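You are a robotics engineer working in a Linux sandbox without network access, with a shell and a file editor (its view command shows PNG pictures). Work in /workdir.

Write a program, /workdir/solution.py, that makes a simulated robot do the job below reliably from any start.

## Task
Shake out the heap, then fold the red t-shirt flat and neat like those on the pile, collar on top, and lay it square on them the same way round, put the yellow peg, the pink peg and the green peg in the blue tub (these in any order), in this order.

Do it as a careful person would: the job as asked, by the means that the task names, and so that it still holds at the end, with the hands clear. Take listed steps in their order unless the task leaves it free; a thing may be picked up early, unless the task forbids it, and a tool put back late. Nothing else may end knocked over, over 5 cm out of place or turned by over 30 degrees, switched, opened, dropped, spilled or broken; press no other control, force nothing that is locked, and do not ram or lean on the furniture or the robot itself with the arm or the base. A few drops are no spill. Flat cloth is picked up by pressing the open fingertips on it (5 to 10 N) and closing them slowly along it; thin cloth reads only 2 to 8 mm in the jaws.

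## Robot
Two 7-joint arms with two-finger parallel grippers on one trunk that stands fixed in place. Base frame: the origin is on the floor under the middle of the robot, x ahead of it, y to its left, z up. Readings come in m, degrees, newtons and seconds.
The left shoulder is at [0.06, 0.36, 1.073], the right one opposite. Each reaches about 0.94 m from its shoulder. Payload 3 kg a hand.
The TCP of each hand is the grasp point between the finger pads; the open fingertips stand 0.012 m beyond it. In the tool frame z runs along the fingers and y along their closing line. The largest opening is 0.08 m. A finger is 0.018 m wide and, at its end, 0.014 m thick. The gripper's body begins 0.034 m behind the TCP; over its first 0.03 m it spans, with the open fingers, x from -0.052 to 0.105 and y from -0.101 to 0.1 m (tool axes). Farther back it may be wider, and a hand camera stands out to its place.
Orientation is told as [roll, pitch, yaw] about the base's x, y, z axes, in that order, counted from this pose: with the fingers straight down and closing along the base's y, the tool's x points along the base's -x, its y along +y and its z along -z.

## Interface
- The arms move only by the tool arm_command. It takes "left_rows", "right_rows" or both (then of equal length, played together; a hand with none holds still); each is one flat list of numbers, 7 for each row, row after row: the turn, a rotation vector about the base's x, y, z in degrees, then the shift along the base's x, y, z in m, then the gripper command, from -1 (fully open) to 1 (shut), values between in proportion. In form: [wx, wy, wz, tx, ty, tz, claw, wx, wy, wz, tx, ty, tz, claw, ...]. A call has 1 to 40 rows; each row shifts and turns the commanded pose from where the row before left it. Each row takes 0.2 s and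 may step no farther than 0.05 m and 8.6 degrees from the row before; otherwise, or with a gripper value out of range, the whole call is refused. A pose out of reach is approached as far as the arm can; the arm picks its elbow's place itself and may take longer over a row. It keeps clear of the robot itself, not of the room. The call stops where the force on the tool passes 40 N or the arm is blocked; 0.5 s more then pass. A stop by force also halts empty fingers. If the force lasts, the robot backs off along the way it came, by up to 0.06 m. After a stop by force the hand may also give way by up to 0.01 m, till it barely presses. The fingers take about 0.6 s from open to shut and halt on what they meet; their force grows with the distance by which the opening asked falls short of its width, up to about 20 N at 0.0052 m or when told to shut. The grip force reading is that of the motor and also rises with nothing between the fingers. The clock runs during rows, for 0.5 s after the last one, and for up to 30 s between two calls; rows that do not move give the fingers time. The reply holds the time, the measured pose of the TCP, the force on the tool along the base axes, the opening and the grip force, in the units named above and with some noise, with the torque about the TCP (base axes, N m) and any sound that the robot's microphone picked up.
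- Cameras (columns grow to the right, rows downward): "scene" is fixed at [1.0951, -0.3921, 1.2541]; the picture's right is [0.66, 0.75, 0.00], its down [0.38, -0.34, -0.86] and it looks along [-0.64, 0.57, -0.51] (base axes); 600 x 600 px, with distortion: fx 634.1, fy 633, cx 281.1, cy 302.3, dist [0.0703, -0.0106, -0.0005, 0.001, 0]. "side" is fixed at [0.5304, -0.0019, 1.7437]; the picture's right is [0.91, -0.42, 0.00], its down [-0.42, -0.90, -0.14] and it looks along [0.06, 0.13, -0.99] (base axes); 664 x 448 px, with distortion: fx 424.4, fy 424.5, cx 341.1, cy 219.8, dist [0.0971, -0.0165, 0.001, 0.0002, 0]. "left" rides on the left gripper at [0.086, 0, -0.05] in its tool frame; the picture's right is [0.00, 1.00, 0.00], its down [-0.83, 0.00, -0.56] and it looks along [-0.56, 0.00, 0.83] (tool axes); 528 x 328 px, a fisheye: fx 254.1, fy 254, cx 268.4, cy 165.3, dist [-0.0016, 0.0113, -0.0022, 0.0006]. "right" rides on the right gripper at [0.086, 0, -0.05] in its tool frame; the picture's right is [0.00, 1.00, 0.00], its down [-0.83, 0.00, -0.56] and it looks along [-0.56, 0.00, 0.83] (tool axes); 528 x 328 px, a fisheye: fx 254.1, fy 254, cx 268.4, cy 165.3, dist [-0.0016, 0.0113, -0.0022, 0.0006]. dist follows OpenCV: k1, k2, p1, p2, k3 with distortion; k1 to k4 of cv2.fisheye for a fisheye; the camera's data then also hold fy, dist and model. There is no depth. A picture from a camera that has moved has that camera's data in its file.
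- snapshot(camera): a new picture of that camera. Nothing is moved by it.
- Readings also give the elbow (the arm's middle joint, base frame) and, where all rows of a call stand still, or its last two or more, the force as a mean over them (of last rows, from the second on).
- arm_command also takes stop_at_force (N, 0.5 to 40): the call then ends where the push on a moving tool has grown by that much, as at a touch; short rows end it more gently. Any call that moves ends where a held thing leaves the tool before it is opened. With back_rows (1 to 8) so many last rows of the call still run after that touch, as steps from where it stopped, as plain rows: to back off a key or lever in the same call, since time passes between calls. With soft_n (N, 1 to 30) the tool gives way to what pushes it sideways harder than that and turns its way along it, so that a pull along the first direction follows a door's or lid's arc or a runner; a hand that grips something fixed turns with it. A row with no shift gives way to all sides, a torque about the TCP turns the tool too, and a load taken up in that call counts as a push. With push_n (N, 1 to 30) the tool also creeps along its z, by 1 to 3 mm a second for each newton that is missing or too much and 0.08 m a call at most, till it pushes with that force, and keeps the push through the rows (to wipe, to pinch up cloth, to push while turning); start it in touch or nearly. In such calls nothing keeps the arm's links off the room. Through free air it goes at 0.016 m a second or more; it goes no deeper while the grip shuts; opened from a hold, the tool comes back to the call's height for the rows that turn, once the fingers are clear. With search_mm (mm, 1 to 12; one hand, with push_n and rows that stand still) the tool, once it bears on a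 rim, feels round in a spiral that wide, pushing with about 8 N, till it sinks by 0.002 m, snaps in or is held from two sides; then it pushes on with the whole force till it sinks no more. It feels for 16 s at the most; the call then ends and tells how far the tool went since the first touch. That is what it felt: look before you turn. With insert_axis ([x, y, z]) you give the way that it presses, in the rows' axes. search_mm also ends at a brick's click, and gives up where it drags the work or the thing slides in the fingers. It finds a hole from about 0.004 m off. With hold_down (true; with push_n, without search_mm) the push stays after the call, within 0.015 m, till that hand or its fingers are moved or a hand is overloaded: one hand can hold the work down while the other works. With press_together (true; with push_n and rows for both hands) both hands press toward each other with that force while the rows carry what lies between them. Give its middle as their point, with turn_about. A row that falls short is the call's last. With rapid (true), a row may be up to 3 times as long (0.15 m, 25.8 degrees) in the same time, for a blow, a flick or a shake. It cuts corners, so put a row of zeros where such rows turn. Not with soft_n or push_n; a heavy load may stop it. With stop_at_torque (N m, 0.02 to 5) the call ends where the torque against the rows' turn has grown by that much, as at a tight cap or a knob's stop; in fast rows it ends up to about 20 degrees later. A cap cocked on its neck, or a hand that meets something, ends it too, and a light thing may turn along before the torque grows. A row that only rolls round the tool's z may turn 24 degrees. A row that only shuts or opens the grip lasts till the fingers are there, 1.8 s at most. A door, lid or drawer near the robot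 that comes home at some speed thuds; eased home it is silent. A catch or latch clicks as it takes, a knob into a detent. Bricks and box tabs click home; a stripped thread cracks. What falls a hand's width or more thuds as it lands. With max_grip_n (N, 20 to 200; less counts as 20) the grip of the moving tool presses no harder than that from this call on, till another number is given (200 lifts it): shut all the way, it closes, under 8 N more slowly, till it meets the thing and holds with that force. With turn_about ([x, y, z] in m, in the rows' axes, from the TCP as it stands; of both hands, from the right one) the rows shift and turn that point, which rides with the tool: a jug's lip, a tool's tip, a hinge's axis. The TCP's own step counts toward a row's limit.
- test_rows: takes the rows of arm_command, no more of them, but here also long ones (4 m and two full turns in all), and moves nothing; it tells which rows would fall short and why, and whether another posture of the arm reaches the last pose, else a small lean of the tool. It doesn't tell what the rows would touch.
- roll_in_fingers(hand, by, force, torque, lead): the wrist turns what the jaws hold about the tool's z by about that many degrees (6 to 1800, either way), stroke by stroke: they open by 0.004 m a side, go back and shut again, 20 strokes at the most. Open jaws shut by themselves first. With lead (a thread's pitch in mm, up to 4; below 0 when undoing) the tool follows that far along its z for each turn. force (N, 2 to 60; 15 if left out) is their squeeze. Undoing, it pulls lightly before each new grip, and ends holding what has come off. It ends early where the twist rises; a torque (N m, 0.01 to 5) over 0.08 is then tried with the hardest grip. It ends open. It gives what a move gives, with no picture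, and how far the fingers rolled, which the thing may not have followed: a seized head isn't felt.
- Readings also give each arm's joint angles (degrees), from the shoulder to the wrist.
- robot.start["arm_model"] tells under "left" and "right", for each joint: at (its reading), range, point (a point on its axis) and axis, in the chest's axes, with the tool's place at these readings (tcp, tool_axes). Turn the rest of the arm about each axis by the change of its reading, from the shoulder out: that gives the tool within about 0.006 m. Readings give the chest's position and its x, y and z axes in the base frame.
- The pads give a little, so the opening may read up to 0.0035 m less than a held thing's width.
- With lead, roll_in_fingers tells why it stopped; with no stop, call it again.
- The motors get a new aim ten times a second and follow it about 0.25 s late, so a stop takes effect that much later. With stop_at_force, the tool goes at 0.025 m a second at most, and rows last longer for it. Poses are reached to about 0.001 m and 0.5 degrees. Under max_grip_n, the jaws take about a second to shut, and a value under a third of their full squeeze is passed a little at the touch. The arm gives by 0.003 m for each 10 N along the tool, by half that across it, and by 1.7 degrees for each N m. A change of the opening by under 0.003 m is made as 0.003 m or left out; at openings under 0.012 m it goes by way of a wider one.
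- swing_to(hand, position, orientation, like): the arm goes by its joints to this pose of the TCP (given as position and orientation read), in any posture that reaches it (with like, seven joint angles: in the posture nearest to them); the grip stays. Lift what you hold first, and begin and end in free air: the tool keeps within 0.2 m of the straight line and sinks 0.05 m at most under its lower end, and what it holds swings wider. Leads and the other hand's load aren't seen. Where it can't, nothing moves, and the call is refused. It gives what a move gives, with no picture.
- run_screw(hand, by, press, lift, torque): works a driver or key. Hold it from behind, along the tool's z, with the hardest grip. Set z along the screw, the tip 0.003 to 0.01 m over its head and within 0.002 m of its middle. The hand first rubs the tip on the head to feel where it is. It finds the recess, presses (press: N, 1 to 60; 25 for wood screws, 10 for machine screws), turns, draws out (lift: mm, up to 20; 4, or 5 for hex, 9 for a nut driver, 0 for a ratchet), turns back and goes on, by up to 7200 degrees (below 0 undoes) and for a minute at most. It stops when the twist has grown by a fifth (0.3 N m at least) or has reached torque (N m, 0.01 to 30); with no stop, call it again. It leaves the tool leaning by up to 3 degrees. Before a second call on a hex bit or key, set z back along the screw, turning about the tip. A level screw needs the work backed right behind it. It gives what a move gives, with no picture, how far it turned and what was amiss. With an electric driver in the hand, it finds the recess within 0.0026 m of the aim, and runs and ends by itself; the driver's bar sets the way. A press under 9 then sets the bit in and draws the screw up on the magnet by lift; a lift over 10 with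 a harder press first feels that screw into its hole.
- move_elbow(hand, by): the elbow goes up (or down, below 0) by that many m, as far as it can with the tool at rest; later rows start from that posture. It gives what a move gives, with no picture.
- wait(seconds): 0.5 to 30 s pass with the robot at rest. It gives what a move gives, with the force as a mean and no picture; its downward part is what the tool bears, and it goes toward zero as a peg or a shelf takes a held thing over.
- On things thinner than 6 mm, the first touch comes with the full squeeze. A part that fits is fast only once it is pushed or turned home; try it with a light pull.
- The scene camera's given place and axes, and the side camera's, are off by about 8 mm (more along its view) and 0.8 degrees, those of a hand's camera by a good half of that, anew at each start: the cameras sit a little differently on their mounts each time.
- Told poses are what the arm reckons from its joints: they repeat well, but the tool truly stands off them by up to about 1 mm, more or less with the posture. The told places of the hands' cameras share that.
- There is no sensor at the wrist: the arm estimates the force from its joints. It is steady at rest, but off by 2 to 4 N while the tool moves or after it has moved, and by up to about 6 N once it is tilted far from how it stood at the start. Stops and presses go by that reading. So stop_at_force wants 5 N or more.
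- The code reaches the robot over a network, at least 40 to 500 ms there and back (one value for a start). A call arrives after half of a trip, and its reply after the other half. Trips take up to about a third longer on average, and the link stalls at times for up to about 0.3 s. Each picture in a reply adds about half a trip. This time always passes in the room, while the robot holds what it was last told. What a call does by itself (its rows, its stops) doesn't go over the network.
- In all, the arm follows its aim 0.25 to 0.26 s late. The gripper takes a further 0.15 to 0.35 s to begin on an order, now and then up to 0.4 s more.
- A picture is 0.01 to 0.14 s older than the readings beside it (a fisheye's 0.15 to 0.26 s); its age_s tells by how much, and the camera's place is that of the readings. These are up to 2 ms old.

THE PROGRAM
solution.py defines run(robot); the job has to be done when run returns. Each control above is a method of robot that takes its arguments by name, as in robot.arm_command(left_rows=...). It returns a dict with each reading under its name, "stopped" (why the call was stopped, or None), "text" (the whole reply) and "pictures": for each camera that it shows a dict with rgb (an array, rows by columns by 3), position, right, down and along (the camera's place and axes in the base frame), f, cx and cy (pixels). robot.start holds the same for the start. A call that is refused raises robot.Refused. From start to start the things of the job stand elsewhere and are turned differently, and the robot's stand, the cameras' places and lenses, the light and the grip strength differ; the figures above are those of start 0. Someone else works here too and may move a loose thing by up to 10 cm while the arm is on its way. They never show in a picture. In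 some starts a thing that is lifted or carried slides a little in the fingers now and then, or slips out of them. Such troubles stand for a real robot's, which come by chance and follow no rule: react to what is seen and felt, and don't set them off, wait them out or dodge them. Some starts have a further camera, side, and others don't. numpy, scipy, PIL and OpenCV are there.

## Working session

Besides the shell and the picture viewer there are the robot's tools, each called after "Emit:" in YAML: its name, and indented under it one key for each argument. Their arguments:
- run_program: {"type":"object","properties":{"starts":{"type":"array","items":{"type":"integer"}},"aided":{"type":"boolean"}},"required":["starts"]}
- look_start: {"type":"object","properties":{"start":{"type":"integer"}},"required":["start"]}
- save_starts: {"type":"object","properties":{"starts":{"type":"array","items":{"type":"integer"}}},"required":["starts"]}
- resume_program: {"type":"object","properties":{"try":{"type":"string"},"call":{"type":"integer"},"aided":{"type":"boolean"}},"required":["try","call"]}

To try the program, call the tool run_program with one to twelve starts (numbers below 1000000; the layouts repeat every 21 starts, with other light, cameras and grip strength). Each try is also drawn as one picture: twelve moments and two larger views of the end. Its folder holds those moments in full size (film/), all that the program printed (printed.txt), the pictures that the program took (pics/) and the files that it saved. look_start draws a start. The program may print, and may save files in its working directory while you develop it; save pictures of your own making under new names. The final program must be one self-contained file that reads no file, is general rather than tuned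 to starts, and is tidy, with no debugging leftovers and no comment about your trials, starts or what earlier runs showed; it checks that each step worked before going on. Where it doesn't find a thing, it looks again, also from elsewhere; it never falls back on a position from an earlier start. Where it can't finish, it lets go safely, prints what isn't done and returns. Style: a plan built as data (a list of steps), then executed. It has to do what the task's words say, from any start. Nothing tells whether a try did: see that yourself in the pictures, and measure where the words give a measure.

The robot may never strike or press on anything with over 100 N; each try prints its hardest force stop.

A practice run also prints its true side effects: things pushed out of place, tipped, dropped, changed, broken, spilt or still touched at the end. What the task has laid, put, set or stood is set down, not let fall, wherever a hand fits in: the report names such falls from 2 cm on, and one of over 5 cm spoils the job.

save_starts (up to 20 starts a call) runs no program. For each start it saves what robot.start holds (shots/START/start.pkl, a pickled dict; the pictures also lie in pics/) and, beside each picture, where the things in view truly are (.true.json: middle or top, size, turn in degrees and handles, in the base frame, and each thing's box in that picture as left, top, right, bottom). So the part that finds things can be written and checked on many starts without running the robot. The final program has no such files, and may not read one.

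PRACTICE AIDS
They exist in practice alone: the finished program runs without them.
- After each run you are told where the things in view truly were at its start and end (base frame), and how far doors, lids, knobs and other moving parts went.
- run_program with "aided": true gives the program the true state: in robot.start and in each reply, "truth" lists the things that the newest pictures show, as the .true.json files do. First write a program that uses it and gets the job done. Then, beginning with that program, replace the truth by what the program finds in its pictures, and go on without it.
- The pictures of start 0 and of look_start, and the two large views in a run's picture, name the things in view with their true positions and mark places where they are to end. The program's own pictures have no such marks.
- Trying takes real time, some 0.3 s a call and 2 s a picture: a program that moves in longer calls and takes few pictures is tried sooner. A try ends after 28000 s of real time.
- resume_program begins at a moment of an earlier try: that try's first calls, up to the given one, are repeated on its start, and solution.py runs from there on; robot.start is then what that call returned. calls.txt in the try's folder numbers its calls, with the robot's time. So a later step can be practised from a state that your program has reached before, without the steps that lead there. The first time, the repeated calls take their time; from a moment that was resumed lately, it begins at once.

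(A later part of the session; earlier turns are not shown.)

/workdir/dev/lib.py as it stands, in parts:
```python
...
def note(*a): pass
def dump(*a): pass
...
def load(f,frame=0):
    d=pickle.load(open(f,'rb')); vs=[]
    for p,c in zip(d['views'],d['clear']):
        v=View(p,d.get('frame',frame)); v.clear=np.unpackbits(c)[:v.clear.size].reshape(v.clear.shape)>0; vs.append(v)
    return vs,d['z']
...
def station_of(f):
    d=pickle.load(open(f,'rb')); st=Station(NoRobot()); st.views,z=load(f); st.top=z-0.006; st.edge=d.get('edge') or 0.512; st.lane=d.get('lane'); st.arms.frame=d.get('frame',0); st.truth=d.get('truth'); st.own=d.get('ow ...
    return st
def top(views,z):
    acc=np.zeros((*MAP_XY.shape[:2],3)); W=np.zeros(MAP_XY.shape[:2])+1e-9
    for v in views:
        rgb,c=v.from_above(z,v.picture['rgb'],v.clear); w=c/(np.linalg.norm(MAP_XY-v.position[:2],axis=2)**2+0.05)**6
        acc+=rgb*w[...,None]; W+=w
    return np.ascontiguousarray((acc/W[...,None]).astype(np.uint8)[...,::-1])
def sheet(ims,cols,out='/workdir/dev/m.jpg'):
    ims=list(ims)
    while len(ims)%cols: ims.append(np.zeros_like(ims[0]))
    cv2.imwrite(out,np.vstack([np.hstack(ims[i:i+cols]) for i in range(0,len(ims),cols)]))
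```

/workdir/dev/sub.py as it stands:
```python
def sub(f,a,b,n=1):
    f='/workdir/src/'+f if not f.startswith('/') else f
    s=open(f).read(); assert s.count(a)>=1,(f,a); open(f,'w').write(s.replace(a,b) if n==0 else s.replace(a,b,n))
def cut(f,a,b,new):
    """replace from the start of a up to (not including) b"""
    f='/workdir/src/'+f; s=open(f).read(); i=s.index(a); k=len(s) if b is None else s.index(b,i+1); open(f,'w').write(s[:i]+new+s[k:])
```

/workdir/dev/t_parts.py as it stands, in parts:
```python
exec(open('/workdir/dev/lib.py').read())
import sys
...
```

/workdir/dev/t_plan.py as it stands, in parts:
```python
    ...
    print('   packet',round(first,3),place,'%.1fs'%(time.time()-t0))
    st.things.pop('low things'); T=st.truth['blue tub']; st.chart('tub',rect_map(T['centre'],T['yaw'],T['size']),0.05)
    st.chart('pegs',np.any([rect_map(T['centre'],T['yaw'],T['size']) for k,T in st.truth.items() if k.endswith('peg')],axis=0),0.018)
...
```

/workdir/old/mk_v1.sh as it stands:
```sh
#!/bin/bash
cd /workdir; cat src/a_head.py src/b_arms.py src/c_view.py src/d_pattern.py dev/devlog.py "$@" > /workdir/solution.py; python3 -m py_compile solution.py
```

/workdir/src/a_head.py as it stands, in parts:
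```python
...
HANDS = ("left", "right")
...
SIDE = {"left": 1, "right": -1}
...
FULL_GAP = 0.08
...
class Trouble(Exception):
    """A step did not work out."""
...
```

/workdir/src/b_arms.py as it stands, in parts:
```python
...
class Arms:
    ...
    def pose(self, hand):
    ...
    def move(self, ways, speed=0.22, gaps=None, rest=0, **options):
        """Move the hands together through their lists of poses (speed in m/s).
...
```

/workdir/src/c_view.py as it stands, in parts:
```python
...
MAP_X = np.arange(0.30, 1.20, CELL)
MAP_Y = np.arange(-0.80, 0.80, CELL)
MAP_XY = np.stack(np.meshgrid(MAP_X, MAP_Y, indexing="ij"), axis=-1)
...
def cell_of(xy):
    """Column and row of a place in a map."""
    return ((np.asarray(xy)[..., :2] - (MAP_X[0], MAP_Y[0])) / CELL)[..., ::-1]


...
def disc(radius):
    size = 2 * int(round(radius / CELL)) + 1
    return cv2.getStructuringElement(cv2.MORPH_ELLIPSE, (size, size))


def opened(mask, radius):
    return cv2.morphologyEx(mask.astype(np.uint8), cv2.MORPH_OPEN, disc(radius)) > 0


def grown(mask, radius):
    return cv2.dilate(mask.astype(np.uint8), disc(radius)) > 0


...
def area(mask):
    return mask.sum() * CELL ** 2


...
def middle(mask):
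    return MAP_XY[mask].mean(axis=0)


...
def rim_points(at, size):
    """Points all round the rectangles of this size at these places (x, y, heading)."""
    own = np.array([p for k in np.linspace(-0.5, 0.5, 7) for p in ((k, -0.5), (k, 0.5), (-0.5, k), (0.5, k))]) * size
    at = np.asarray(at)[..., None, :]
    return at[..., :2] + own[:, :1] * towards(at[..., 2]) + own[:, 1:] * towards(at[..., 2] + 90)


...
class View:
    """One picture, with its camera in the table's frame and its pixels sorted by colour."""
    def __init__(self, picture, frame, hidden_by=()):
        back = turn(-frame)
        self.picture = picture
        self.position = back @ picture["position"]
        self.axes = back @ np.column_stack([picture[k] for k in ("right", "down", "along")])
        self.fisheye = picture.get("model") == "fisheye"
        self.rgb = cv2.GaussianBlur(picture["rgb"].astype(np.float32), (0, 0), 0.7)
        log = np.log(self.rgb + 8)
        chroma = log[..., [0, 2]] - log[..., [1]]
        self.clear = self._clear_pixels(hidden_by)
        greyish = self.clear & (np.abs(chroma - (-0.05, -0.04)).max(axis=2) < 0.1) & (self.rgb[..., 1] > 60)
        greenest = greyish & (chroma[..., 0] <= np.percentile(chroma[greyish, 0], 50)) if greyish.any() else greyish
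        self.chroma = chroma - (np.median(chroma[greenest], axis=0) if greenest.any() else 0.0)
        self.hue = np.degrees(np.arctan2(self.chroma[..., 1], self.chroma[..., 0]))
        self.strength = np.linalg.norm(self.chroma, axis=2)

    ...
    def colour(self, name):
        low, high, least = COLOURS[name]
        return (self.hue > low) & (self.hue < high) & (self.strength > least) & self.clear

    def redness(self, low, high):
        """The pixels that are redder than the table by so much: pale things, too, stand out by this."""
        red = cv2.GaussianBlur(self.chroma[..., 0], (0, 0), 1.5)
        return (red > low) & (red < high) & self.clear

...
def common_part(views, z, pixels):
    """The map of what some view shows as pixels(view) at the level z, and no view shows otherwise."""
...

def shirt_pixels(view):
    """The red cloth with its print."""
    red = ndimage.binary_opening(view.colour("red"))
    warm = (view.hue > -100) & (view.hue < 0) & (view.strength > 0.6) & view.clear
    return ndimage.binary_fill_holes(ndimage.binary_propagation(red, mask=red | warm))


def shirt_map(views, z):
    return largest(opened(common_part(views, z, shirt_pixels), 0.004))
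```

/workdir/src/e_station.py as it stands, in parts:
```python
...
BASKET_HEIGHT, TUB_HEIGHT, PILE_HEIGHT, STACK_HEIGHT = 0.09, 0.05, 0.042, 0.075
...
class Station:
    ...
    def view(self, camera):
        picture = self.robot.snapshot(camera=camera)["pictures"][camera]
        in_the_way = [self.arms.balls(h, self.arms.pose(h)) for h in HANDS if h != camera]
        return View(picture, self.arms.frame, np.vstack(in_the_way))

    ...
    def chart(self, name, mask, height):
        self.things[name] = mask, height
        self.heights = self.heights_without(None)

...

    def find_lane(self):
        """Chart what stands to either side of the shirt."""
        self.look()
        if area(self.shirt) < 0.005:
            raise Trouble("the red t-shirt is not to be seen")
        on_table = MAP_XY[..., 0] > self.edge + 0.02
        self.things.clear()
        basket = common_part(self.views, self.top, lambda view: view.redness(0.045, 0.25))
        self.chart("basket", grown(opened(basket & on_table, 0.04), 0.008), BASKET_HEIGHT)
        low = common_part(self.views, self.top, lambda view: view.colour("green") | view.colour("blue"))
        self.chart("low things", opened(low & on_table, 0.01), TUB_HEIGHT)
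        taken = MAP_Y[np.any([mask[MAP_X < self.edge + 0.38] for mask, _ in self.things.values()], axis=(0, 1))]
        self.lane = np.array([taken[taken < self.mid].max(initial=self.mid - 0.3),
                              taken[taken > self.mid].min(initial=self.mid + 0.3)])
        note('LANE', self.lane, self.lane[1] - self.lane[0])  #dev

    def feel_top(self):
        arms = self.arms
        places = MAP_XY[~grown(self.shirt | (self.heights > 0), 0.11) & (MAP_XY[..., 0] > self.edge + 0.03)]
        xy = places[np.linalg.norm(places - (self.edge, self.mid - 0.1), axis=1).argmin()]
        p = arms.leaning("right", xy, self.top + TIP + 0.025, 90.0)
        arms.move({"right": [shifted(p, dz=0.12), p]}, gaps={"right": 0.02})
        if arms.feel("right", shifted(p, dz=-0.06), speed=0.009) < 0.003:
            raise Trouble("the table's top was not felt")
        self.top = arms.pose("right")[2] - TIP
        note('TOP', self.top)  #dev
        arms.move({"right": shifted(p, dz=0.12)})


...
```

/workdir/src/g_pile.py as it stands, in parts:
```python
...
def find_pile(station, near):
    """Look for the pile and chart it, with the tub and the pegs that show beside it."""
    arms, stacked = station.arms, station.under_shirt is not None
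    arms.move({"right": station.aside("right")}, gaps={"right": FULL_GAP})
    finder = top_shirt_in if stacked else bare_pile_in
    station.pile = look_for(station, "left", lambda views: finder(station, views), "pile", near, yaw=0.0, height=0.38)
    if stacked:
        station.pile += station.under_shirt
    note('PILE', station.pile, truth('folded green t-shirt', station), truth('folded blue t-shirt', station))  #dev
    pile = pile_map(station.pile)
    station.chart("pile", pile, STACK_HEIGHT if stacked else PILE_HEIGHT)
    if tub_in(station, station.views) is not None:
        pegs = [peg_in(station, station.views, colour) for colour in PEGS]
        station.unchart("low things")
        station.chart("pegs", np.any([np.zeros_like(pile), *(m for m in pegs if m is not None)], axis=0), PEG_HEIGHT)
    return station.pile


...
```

View /workdir/dev/m.jpg

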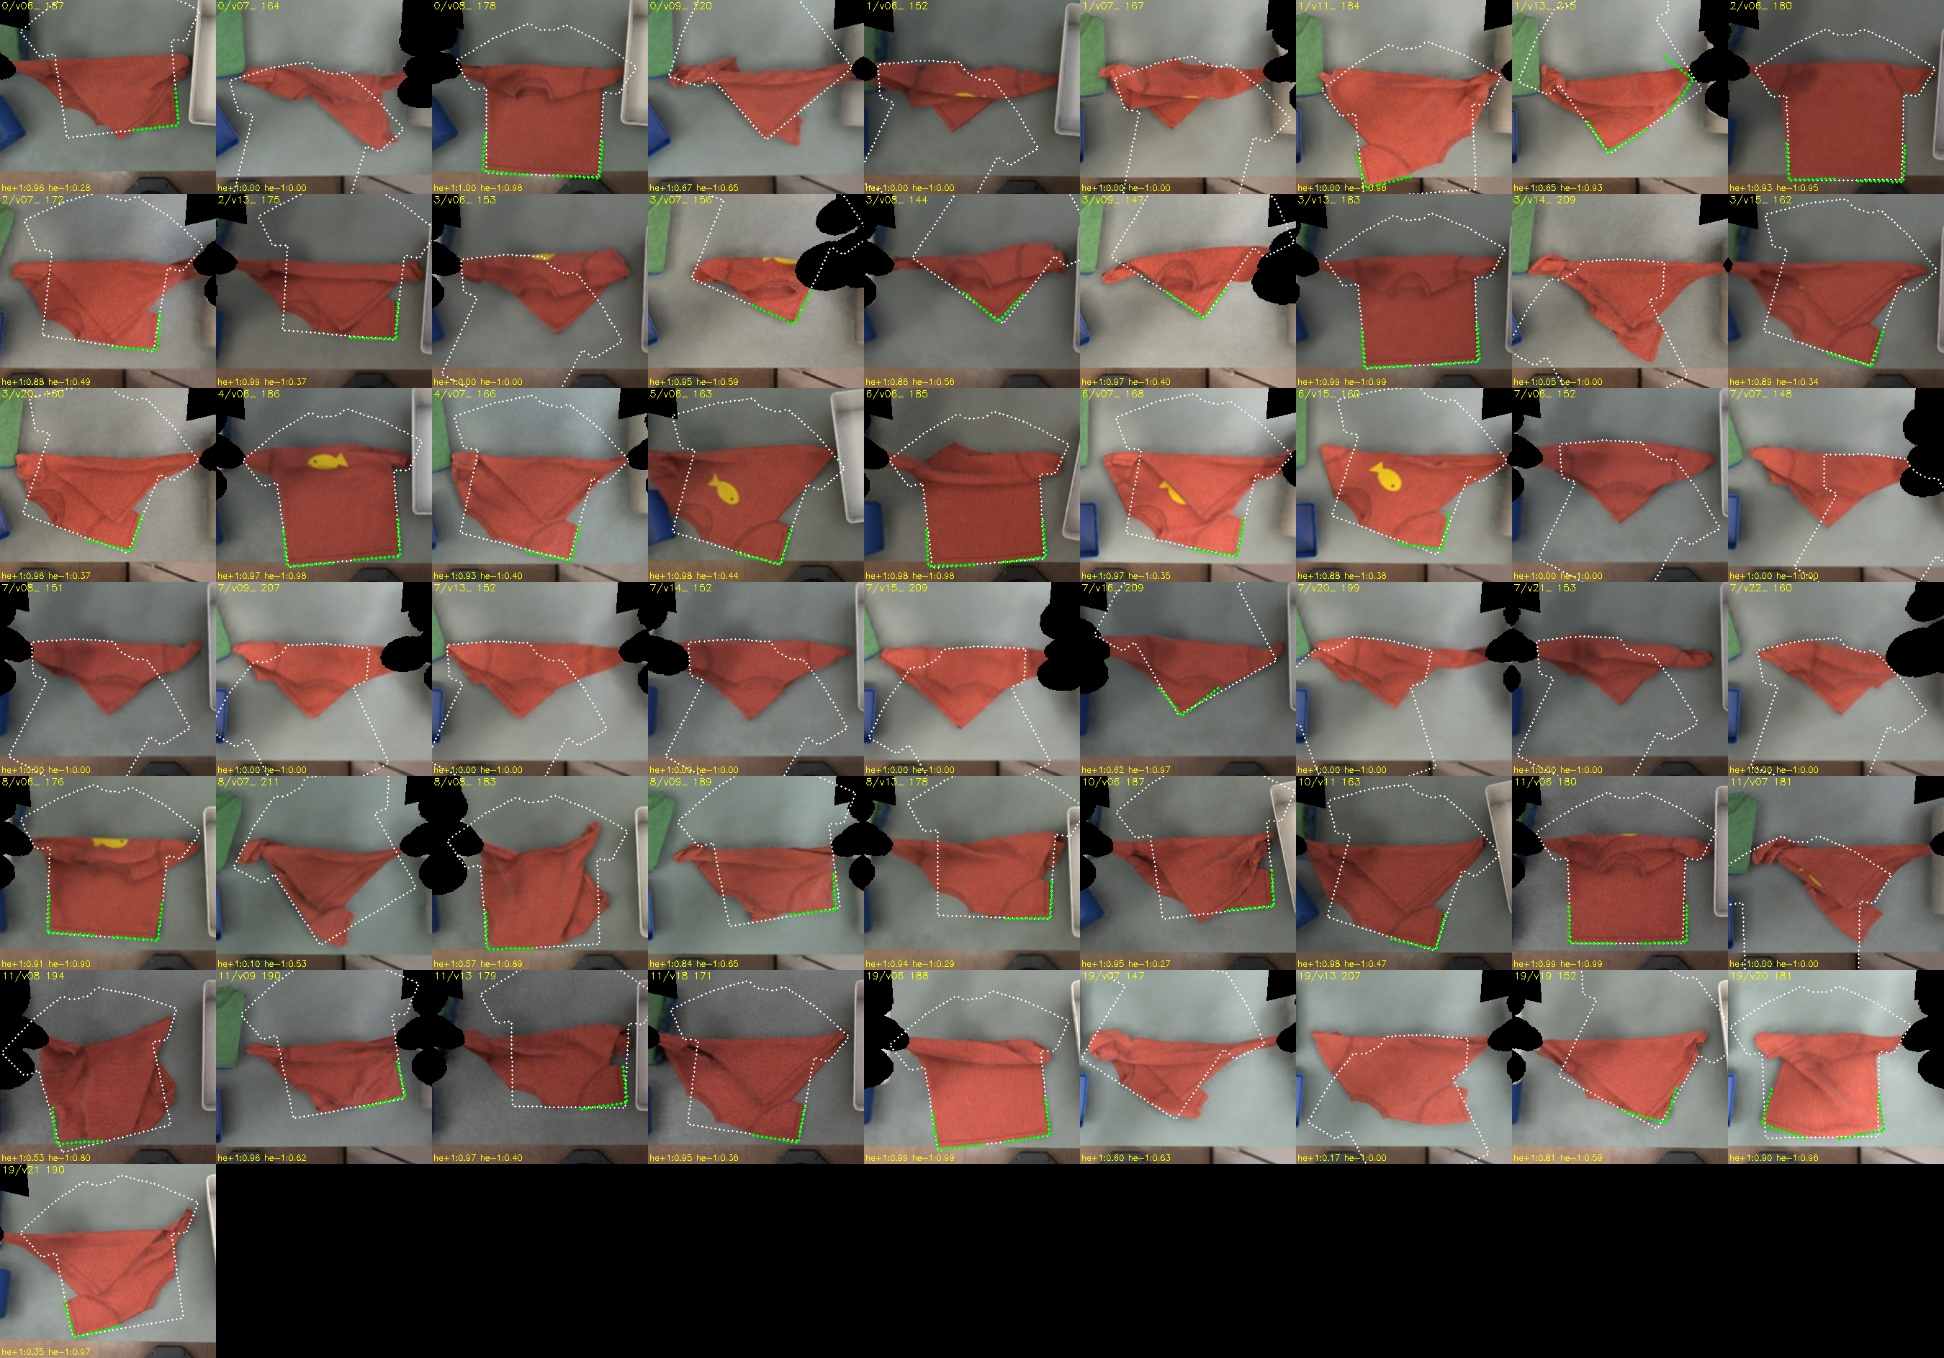

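```bash
cd /workdir && python3 - <<'E'
exec(open('dev/sub.py').read())
sub('c_view.py','def grown(mask, radius):','''def closed(mask, radius):
    return cv2.morphologyEx(mask.astype(np.uint8), cv2.MORPH_CLOSE, disc(radius)) > 0


def grown(mask, radius):''')
cut('e_station.py','    def find_lane(self):','    def feel_top','''    def find_lane(self):
        """Chart what stands to either side of the shirt, as the hand above that side sees its top."""
        self.arms.move({h: pose((self.edge + 0.03, self.mid + 0.27 * SIDE[h]), self.top + 0.44, 0.0) for h in HANDS},
                       gaps=dict.fromkeys(HANDS, FULL_GAP), rest=1)
        self.views = [self.view(h) for h in HANDS]
        self.shirt = shirt_map(self.views, self.top + 0.006)
        if area(self.shirt) < 0.005:
            raise Trouble("the red t-shirt is not to be seen")
        self.chart_sides(*self.views)
        dump('lane', self, self.shirt)  #dev
        note('LANE', self.lane, self.lane[1] - self.lane[0])  #dev

    def chart_sides(self, left, right):
        on_table = (MAP_XY[..., 0] > self.edge + 0.02) & (MAP_XY[..., 0] < self.edge + 0.5)
        pale = common_part([right], self.top + BASKET_HEIGHT, lambda view: ndimage.binary_opening(
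            view.redness(0.04, 0.25) & ~ndimage.binary_dilation(view.strength > 0.3, iterations=5), iterations=1))
        low = common_part([left], self.top + 0.045, lambda view: view.colour("green") | view.colour("blue"))
        found = {"basket": (ndimage.binary_fill_holes(closed(pale & on_table, 0.02)), BASKET_HEIGHT, 0.03),
                 "low things": (closed(low & on_table, 0.006), TUB_HEIGHT, 0.015)}
        covered = grown(self.shirt, 0.03) & (self.heights > 0)
        self.things = {name: (mask & covered, height) for name, (mask, height) in self.things.items()}
        for name, (mask, height, least) in found.items():
            self.chart(name, opened(mask, least) | self.things.get(name, [False])[0], height)
        taken = MAP_Y[np.any([mask[MAP_X < self.edge + 0.36] for mask, _ in self.things.values()], axis=(0, 1))]
        self.lane = np.array([taken[taken < self.mid].max(initial=self.mid - 0.3),
                              taken[taken > self.mid].min(initial=self.mid + 0.3)])

''')
E
cat > dev/t_chart.py <<'E'
exec(open('/workdir/dev/lib.py').read())
import sys,json
ims=[]
for f in sorted(glob.glob(sys.argv[1]))[:18]:
    d=pickle.load(open(f,'rb')); st=station_of(f); s=int(f.split('start')[1].split('/')[0])
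    st.views=[View(v.picture,0) for v in st.views]; st.top=0.74; st.edge=0.52
    st.shirt=shirt_map(st.views,0.75); st.lane=middle(st.shirt)[1]+np.array([-.3,.3]); st.chart_sides(*st.views)
    im=top(st.views,0.74+0.06)
    for m,h in st.things.values(): cv2.drawContours(im,cv2.findContours(m.astype(np.uint8),cv2.RETR_LIST,cv2.CHAIN_APPROX_NONE)[0],-1,(0,200,255),1)
    T={}
    for j in glob.glob(f'/workdir/shots/{s%21}/pics/*.true.json'): T.update({t['name']:t for t in json.load(open(j))['things']})
    for n in ('washing basket','blue tub','folded green t-shirt'):
        if n in T: cv2.polylines(im,[cv2.convexHull(cell_of(rim_points((*T[n]['centre'][:2],T[n]['yaw']),T[n]['size'][:2])).astype(np.int32))],True,(255,0,255),1)
    im=np.ascontiguousarray(im[80:400,90:700][::-1,::-1]); cv2.putText(im,f'{s} {st.lane}',(2,14),0,0.5,(0,255,255),1); ims.append(im)
sheet(ims,3)
E
python3 dev/t_chart.py '/workdir/runs/031*/v01_first.pkl'
```

```text
(no output)
```

View /workdir/dev/m.jpg

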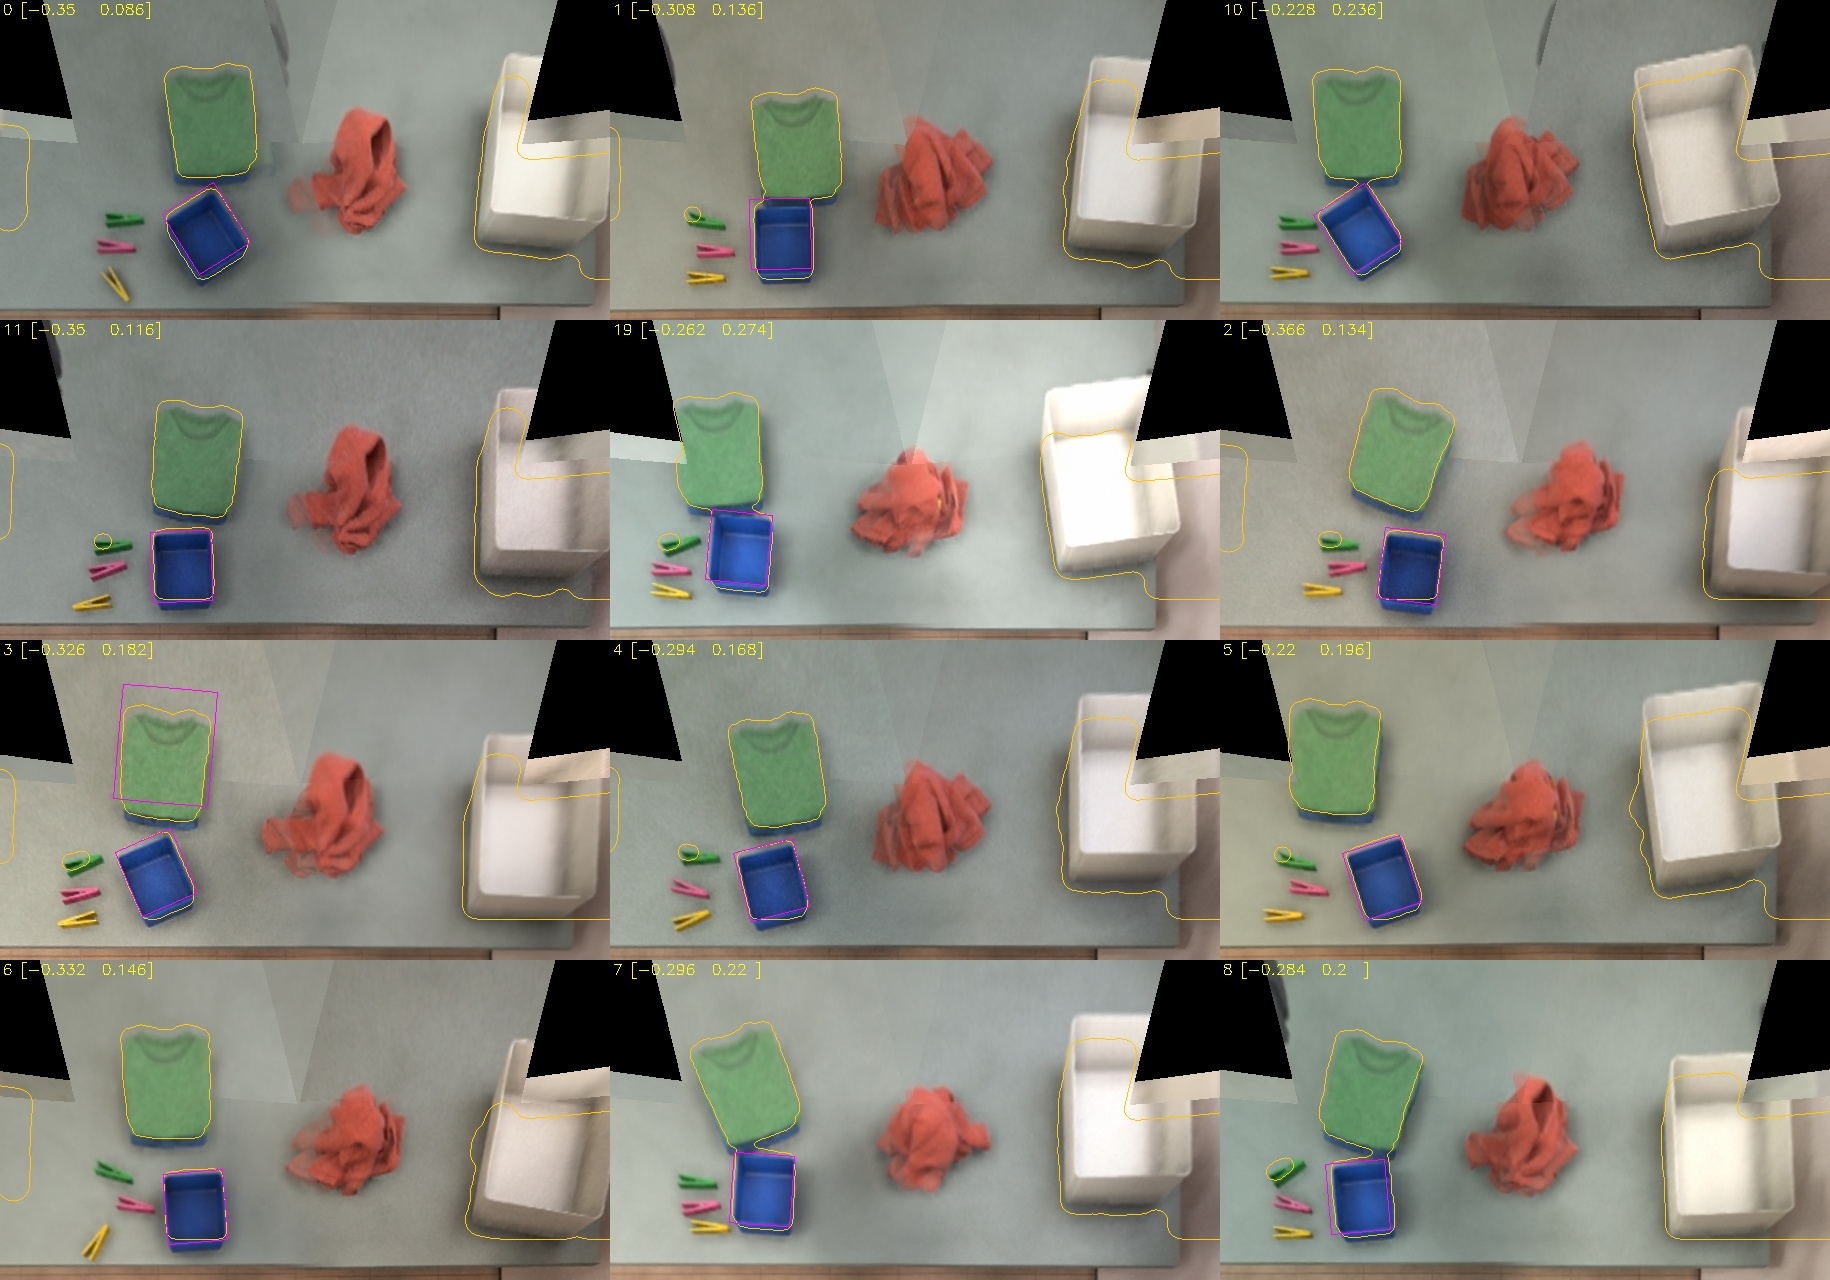

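```bash
cd /workdir && python3 - <<'E'
exec(open('dev/sub.py').read())
cut('e_station.py','        pale = common_part([right]','        low = common_part','''        pale = common_part([right], self.top + BASKET_HEIGHT, pale_pixels)
''')
sub('c_view.py','''        self.chroma = chroma - (np.median(chroma[greenest], axis=0) if greenest.any() else 0.0)
''','''        self.chroma = chroma - (np.median(chroma[greenest], axis=0) if greenest.any() else 0.0)
        self.brightness = self.rgb[..., 0] / (np.percentile(self.rgb[greenest, 0], 90) if greenest.any() else 255.0)
''')
sub('c_view.py','def shirt_pixels(view):','''def pale_pixels(view):
    """What is white or beige, and so redder or much brighter than the table."""
    pale = view.redness(0.065, 0.25) | (view.brightness > 1.2) & view.clear
    return ndimage.binary_opening(pale & ~ndimage.binary_dilation(view.strength > 0.3, iterations=5))


def shirt_pixels(view):''')
sub('/workdir/dev/t_chart.py',"    for n in ('washing","    T.update(pickle.load(open(sorted(glob.glob(os.path.dirname(f)+'/v*.pkl'))[-1],'rb'))['truth'])\n    for n in ('washing")
sub('/workdir/dev/t_chart.py',"0.74+0.06","0.74+0.09")
E
python3 dev/t_chart.py '/workdir/runs/031*/v01_first.pkl'
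```

```text
(no output)
```

View /workdir/dev/m.jpg

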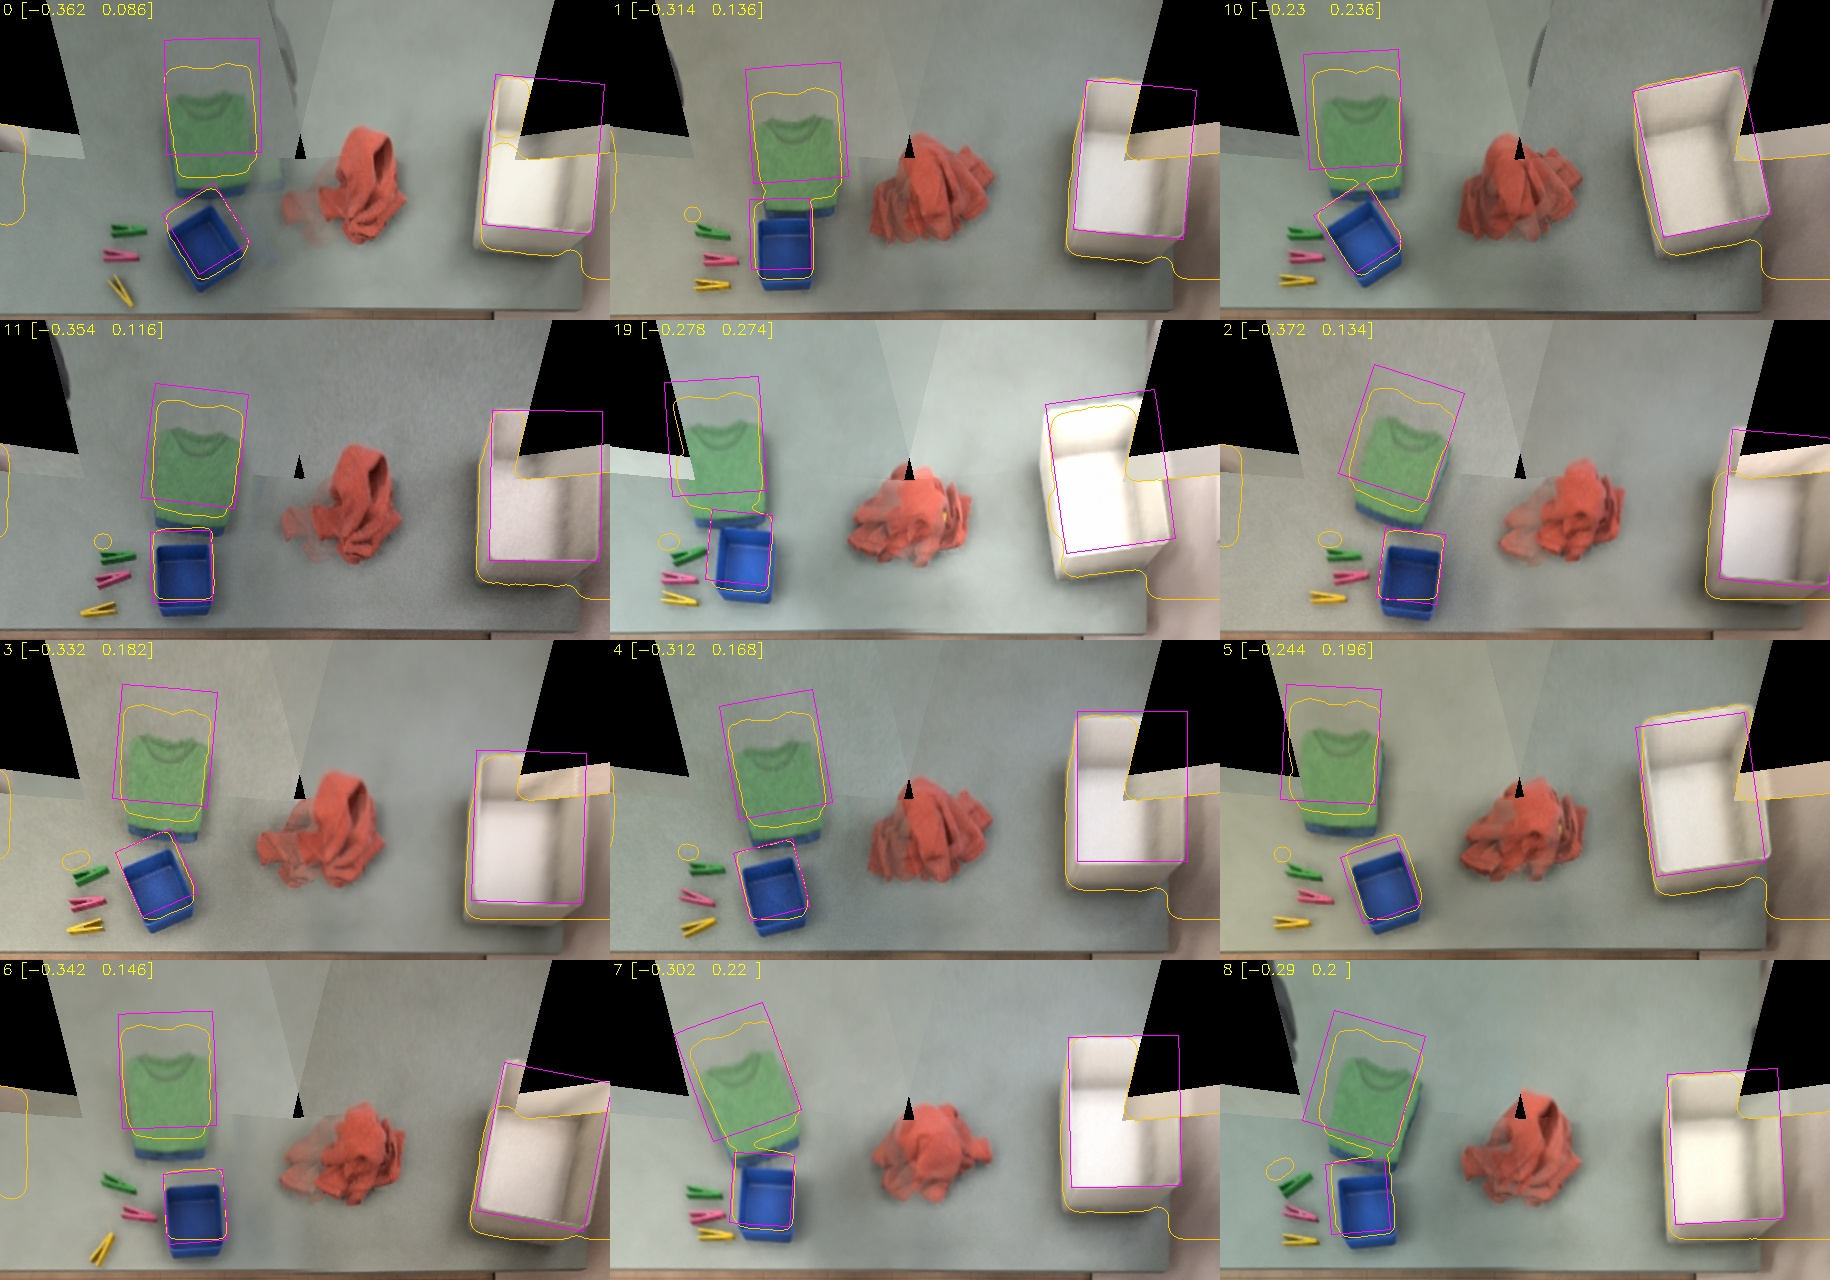

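```bash
cd /workdir && wc -l src/*.py && cat src/a_head.py src/b_arms.py
```

```text
   79 src/a_head.py
  157 src/b_arms.py
  211 src/c_view.py
   95 src/d_pattern.py
  157 src/e_station.py
  379 src/f_cloth.py
  232 src/g_pile.py
  133 src/h_pegs.py
   59 src/z_plan.py
 1502 total
"""Shake out a t-shirt, fold it, lay it on the pile, and put three pegs in a tub.

All places are in the table's frame: the base frame turned about z, so that x
runs from the near edge into the table and y along that edge to the left.
A pose is [x, y, z, yaw, lean_x, lean_y] in m and degrees: yaw is the heading in
which the hand's camera faces, and the fingers lean from straight down towards
(lean_x, lean_y).
"""
import collections
import contextlib
import functools
import itertools

import cv2
import numpy as np
from scipy import ndimage, optimize
from scipy.spatial.transform import Rotation

HANDS = ("left", "right")
OTHER = {"left": "right", "right": "left"}
SIDE = {"left": 1, "right": -1}
UP = np.array([0.0, 0.0, 1.0])
FINGERS_DOWN = np.diag([-1.0, 1.0, -1.0])
FULL_GAP = 0.08
TIP = 0.012                      # the fingertips stand this far beyond the TCP


class Trouble(Exception):
    """A step did not work out."""


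# ------------------------------------------------------------------ geometry

def heading(v):
    v = np.asarray(v)
    return np.degrees(np.arctan2(v[..., 1], v[..., 0]))


def towards(angle):
    return np.stack([np.cos(np.radians(angle)), np.sin(np.radians(angle))], axis=-1)


def dot(a, b):
    return (a * b).sum(axis=-1, keepdims=True)


def unit(v):
    v = np.asarray(v, float)
    return v / np.sqrt(np.maximum(dot(v, v), 1e-18))


def wrap(angle, about=0.0, period=360.0):
    return (angle - about + period / 2) % period - period / 2 + about


def turn(angle):
    c, s = towards(angle)
    return np.array([[c, -s, 0.0], [s, c, 0.0], [0.0, 0.0, 1.0]])


def pose(xy, z, yaw, lean=(0.0, 0.0)):
    p = np.empty(np.shape(xy)[:-1] + (6,))
    p[..., :2], p[..., 2], p[..., 3], p[..., 4:] = xy, z, yaw, lean
    return p


def shifted(p, dx=0.0, dy=0.0, dz=0.0):
    return p + np.array([dx, dy, dz, 0.0, 0.0, 0.0])


def at_height(p, z):
    return shifted(p, dz=z - p[2])


def tool_axes(p):
    poses = np.reshape(p, (-1, 6))
    lean = Rotation.from_rotvec(poses[:, [5, 4, 3]] * (1, -1, 0), degrees=True)
    yaw = Rotation.from_rotvec(poses[:, [5, 4, 3]] * (0, 0, 1), degrees=True)
    return ((lean * yaw).as_matrix() @ FINGERS_DOWN).reshape(np.shape(p)[:-1] + (3, 3))

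# ---------------------------------------------------------------------- arms

UPPER_ARM, FOREARM, WRIST_TO_TCP, WRIST_OFFSET = 0.3266, 0.3928, 0.207, 0.088
FOREARM_KINK = np.radians(12.1)
ARM_RADIUS, ARM_MARGIN = 0.065, 0.035
STRETCH = 0.708                  # shoulder to wrist, a little short of straight
YAW_RANGE = (-95.0, 185.0)       # of the right hand against its arm; the left is mirrored
# Balls (x, y, z, radius in tool axes) that cover the hand, and the corners of its underside.
HAND_BALLS = np.array([[0, y, -0.07, 0.04] for y in (-0.07, 0, 0.07)]
                      + [[0.086, 0, -0.06, 0.03], [-0.035, 0, -0.06, 0.025], [0, 0, -0.01, 0.025]]
                      + [[0, 0, z, 0.06] for z in (-0.14, -0.2, -0.25)])
UNDERSIDE = np.array([[x, y, -0.034] for x in (-0.03, 0.03) for y in (-0.1, -0.05, 0.05, 0.1)]
                     + [[x, y, -0.034] for x in (-0.052, 0.105) for y in (-0.025, 0.025)])


class Arms:
    """Both arms: what they can reach, and moves along lists of poses."""

    def __init__(self, robot):
        self.robot = robot
        self.last = robot.start
        self.frame = 0.0
        self.gap = {h: FULL_GAP if self.last[h + "_finger_gap"] > 0.02 else 0.0 for h in HANDS}

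    # -- model

    def shoulder(self, hand):
        return turn(-self.frame) @ np.array([0.06, 0.36 * SIDE[hand], 1.073])

    def bearing(self, hand, xy):
        return heading(np.asarray(xy)[..., :2] - self.shoulder(hand)[:2])

    def limb(self, hand, p):
        """Elbow and wrist at these poses, with the elbow up, and the reach to spare."""
        shoulder, z = self.shoulder(hand), tool_axes(p)[..., 2]
        flange = p[..., :3] - WRIST_TO_TCP * z
        forearm = flange - shoulder
        for _ in range(3):
            wrist = flange - WRIST_OFFSET * unit(forearm - z * dot(forearm, z))
            span = wrist - shoulder
            out, needed = unit(span * (1 - UP)), np.sqrt(dot(span, span))
            length = np.minimum(needed, UPPER_ARM + FOREARM - 1e-3)
            rise = np.arctan2(span[..., 2:], dot(span, out)) + np.arccos(np.clip(
                (UPPER_ARM ** 2 + length ** 2 - FOREARM ** 2) / (2 * UPPER_ARM * length), -1, 1))
            elbow = shoulder + UPPER_ARM * (out * np.cos(rise) + UP * np.sin(rise))
            slope = np.arctan2((wrist - elbow)[..., 2:], dot(wrist - elbow, out)) - FOREARM_KINK
            bent = out * np.cos(slope) + UP * np.sin(slope)
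            forearm = np.where(dot(bent, z) > 0.95, forearm, bent)
        return elbow, wrist, STRETCH - needed[..., 0]

    def reaches(self, hand, p, spare=0.0):
        twist = -SIDE[hand] * (p[..., 3] - self.bearing(hand, p))
        return (twist > YAW_RANGE[0] - 0.1) & (twist < YAW_RANGE[1] + 0.1) & (self.limb(hand, p)[2] >= spare)

    def balls(self, hand, p):
        """Balls that cover the hand and, in the last six, the forearm."""
        elbow, wrist, _ = self.limb(hand, p)
        arm = [[*(wrist + (elbow - wrist) * t), ARM_RADIUS] for t in np.linspace(0, 1, 6)]
        centres = p[:3] + HAND_BALLS[:, :3] @ tool_axes(p).T
        return np.vstack([np.column_stack([centres, HAND_BALLS[:, 3]]), arm])

    def room_between(self, poses):
        """How much nearer the arms could come before the robot holds them apart."""
        a, b = (self.balls(h, poses[h]) for h in HANDS)
        a[-6:, 3] += ARM_MARGIN
        b[-6:, 3] += ARM_MARGIN
        return (np.linalg.norm(a[:, None, :3] - b[:, :3], axis=2) - a[:, None, 3] - b[:, 3]).min()

    def leaning(self, hand, xy, z, yaw, least=0.0, besides=(0.0, 0.0), out=None):
        """The pose that reaches this place with the least lean outward (or to the heading out)."""
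        leans = np.arange(least, 71.0, 2.5)[:, None] * towards(self.bearing(hand, xy) if out is None else out)
        poses = pose(np.broadcast_to(xy, leans.shape), z, yaw, leans + besides)
        spare = self.limb(hand, poses)[2]
        return poses[np.minimum(spare, 0.0).argmax()]

    def unwound(self, hand, xy, yaw):
        """The same heading, counted from the middle of the wrist's range."""
        return wrap(yaw, self.bearing(hand, xy) - SIDE[hand] * np.mean(YAW_RANGE))

    def yaw_within_range(self, hand, xy, yaw):
        bearing = self.bearing(hand, xy)
        return bearing - SIDE[hand] * np.clip(-SIDE[hand] * (self.unwound(hand, xy, yaw) - bearing), *YAW_RANGE)

    # -- readings

    def pose(self, hand):
        back = turn(-self.frame)
        xyz = back @ self.last[hand + "_position"]
        tilt = back @ Rotation.from_euler("xyz", self.last[hand + "_orientation"], degrees=True).as_matrix()
        z = -tilt[:, 2]
        lean = unit(z[:2]) * np.degrees(np.arccos(np.clip(-z[2], -1, 1)))
        upright = Rotation.from_rotvec([-lean[1], lean[0], 0.0], degrees=True).as_matrix() @ tilt
        return pose(xyz[:2], xyz[2], self.unwound(hand, xyz, heading(upright[:, 0])), lean)

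    def opening(self, hand):
        return self.last[hand + "_finger_gap"]

    # -- moves

    def _send(self, rows, **options):
        self.last = self.robot.arm_command(
            **{h + "_rows": [float(x) for x in np.ravel(r)] for h, r in rows.items()}, **options)
        return self.last["stopped"]

    def move(self, ways, speed=0.22, gaps=None, rest=0, **options):
        """Move the hands together through their lists of poses (speed in m/s).

        gaps gives the openings to take on the way. Returns whether a touch that was
        asked for ended the move; any other stop, or falling short, is a Trouble.
        """
        ways = {h: [self.pose(h), *np.atleast_2d(w)] for h, w in ways.items()}
        legs = len(next(iter(ways.values()))) - 1
        speeds = np.broadcast_to(speed, legs)
        most_turn = 24.0 if options.get("rapid") else 8.0
        paths = {h: [w[0]] for h, w in ways.items()}
        for i in range(legs):
            steps = [w[i + 1] - w[i] for w in ways.values()]
            count = max(1, *(int(np.ceil(max(np.linalg.norm(s[:3]) / (speeds[i] * 0.2),
                                             (abs(s[3]) + np.hypot(s[4], s[5])) / most_turn) - 1e-6))
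                             for s in steps))
            for h, w in ways.items():
                paths[h] += [w[i] + (w[i + 1] - w[i]) * (k + 1) / count for k in range(count)]
        self.gap.update(gaps or {})
        rows, forth = {}, turn(self.frame)
        for h, path in paths.items():
            path += [path[-1]] * rest
            rows[h] = [[*forth @ Rotation.from_matrix(tool_axes(b) @ tool_axes(a).T).as_rotvec(degrees=True),
                        *forth @ (b[:3] - a[:3]), 1 - 2 * self.gap[h] / FULL_GAP]
                       for a, b in zip(path, path[1:])]
        for first in range(0, len(next(iter(rows.values()))), 40):
            stopped = self._send({h: r[first:first + 40] for h, r in rows.items()}, **options)
            if stopped and "as much as was asked" in stopped:
                return True
            if stopped:
                raise Trouble(stopped)
        for h, w in ways.items():
            if "push_n" not in options and np.linalg.norm(self.pose(h)[:3] - w[-1][:3]) > 0.02:
                raise Trouble(f"the {h} hand fell short of {w[-1].round(3)} at {self.pose(h).round(3)}")
        return False

    def feel(self, hand, p, speed=0.012):
        """Go gently towards a pose till something is touched; returns how much of the way is left."""
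        self.move({hand: p}, speed=speed, stop_at_force=6)
        return np.linalg.norm(self.pose(hand)[:3] - p[:3])

    def jaws(self, gaps, wait_rows=0, **options):
        """Set the openings with the hands at rest, after wait_rows rows as they are."""
        rows = {h: [[0] * 6 + [1 - 2 * g / FULL_GAP] for g in [self.gap[h]] * wait_rows + [gap]]
                for h, gap in gaps.items()}
        self.gap.update(gaps)
        return self._send(rows, **options)

    def shake(self, hands, strokes=3, depth=0.11):
        self.move({h: [shifted(self.pose(h), dz=dz) for dz in (-depth, 0.0) * strokes] for h in hands},
                  speed=0.7, rest=2, rapid=True)
```

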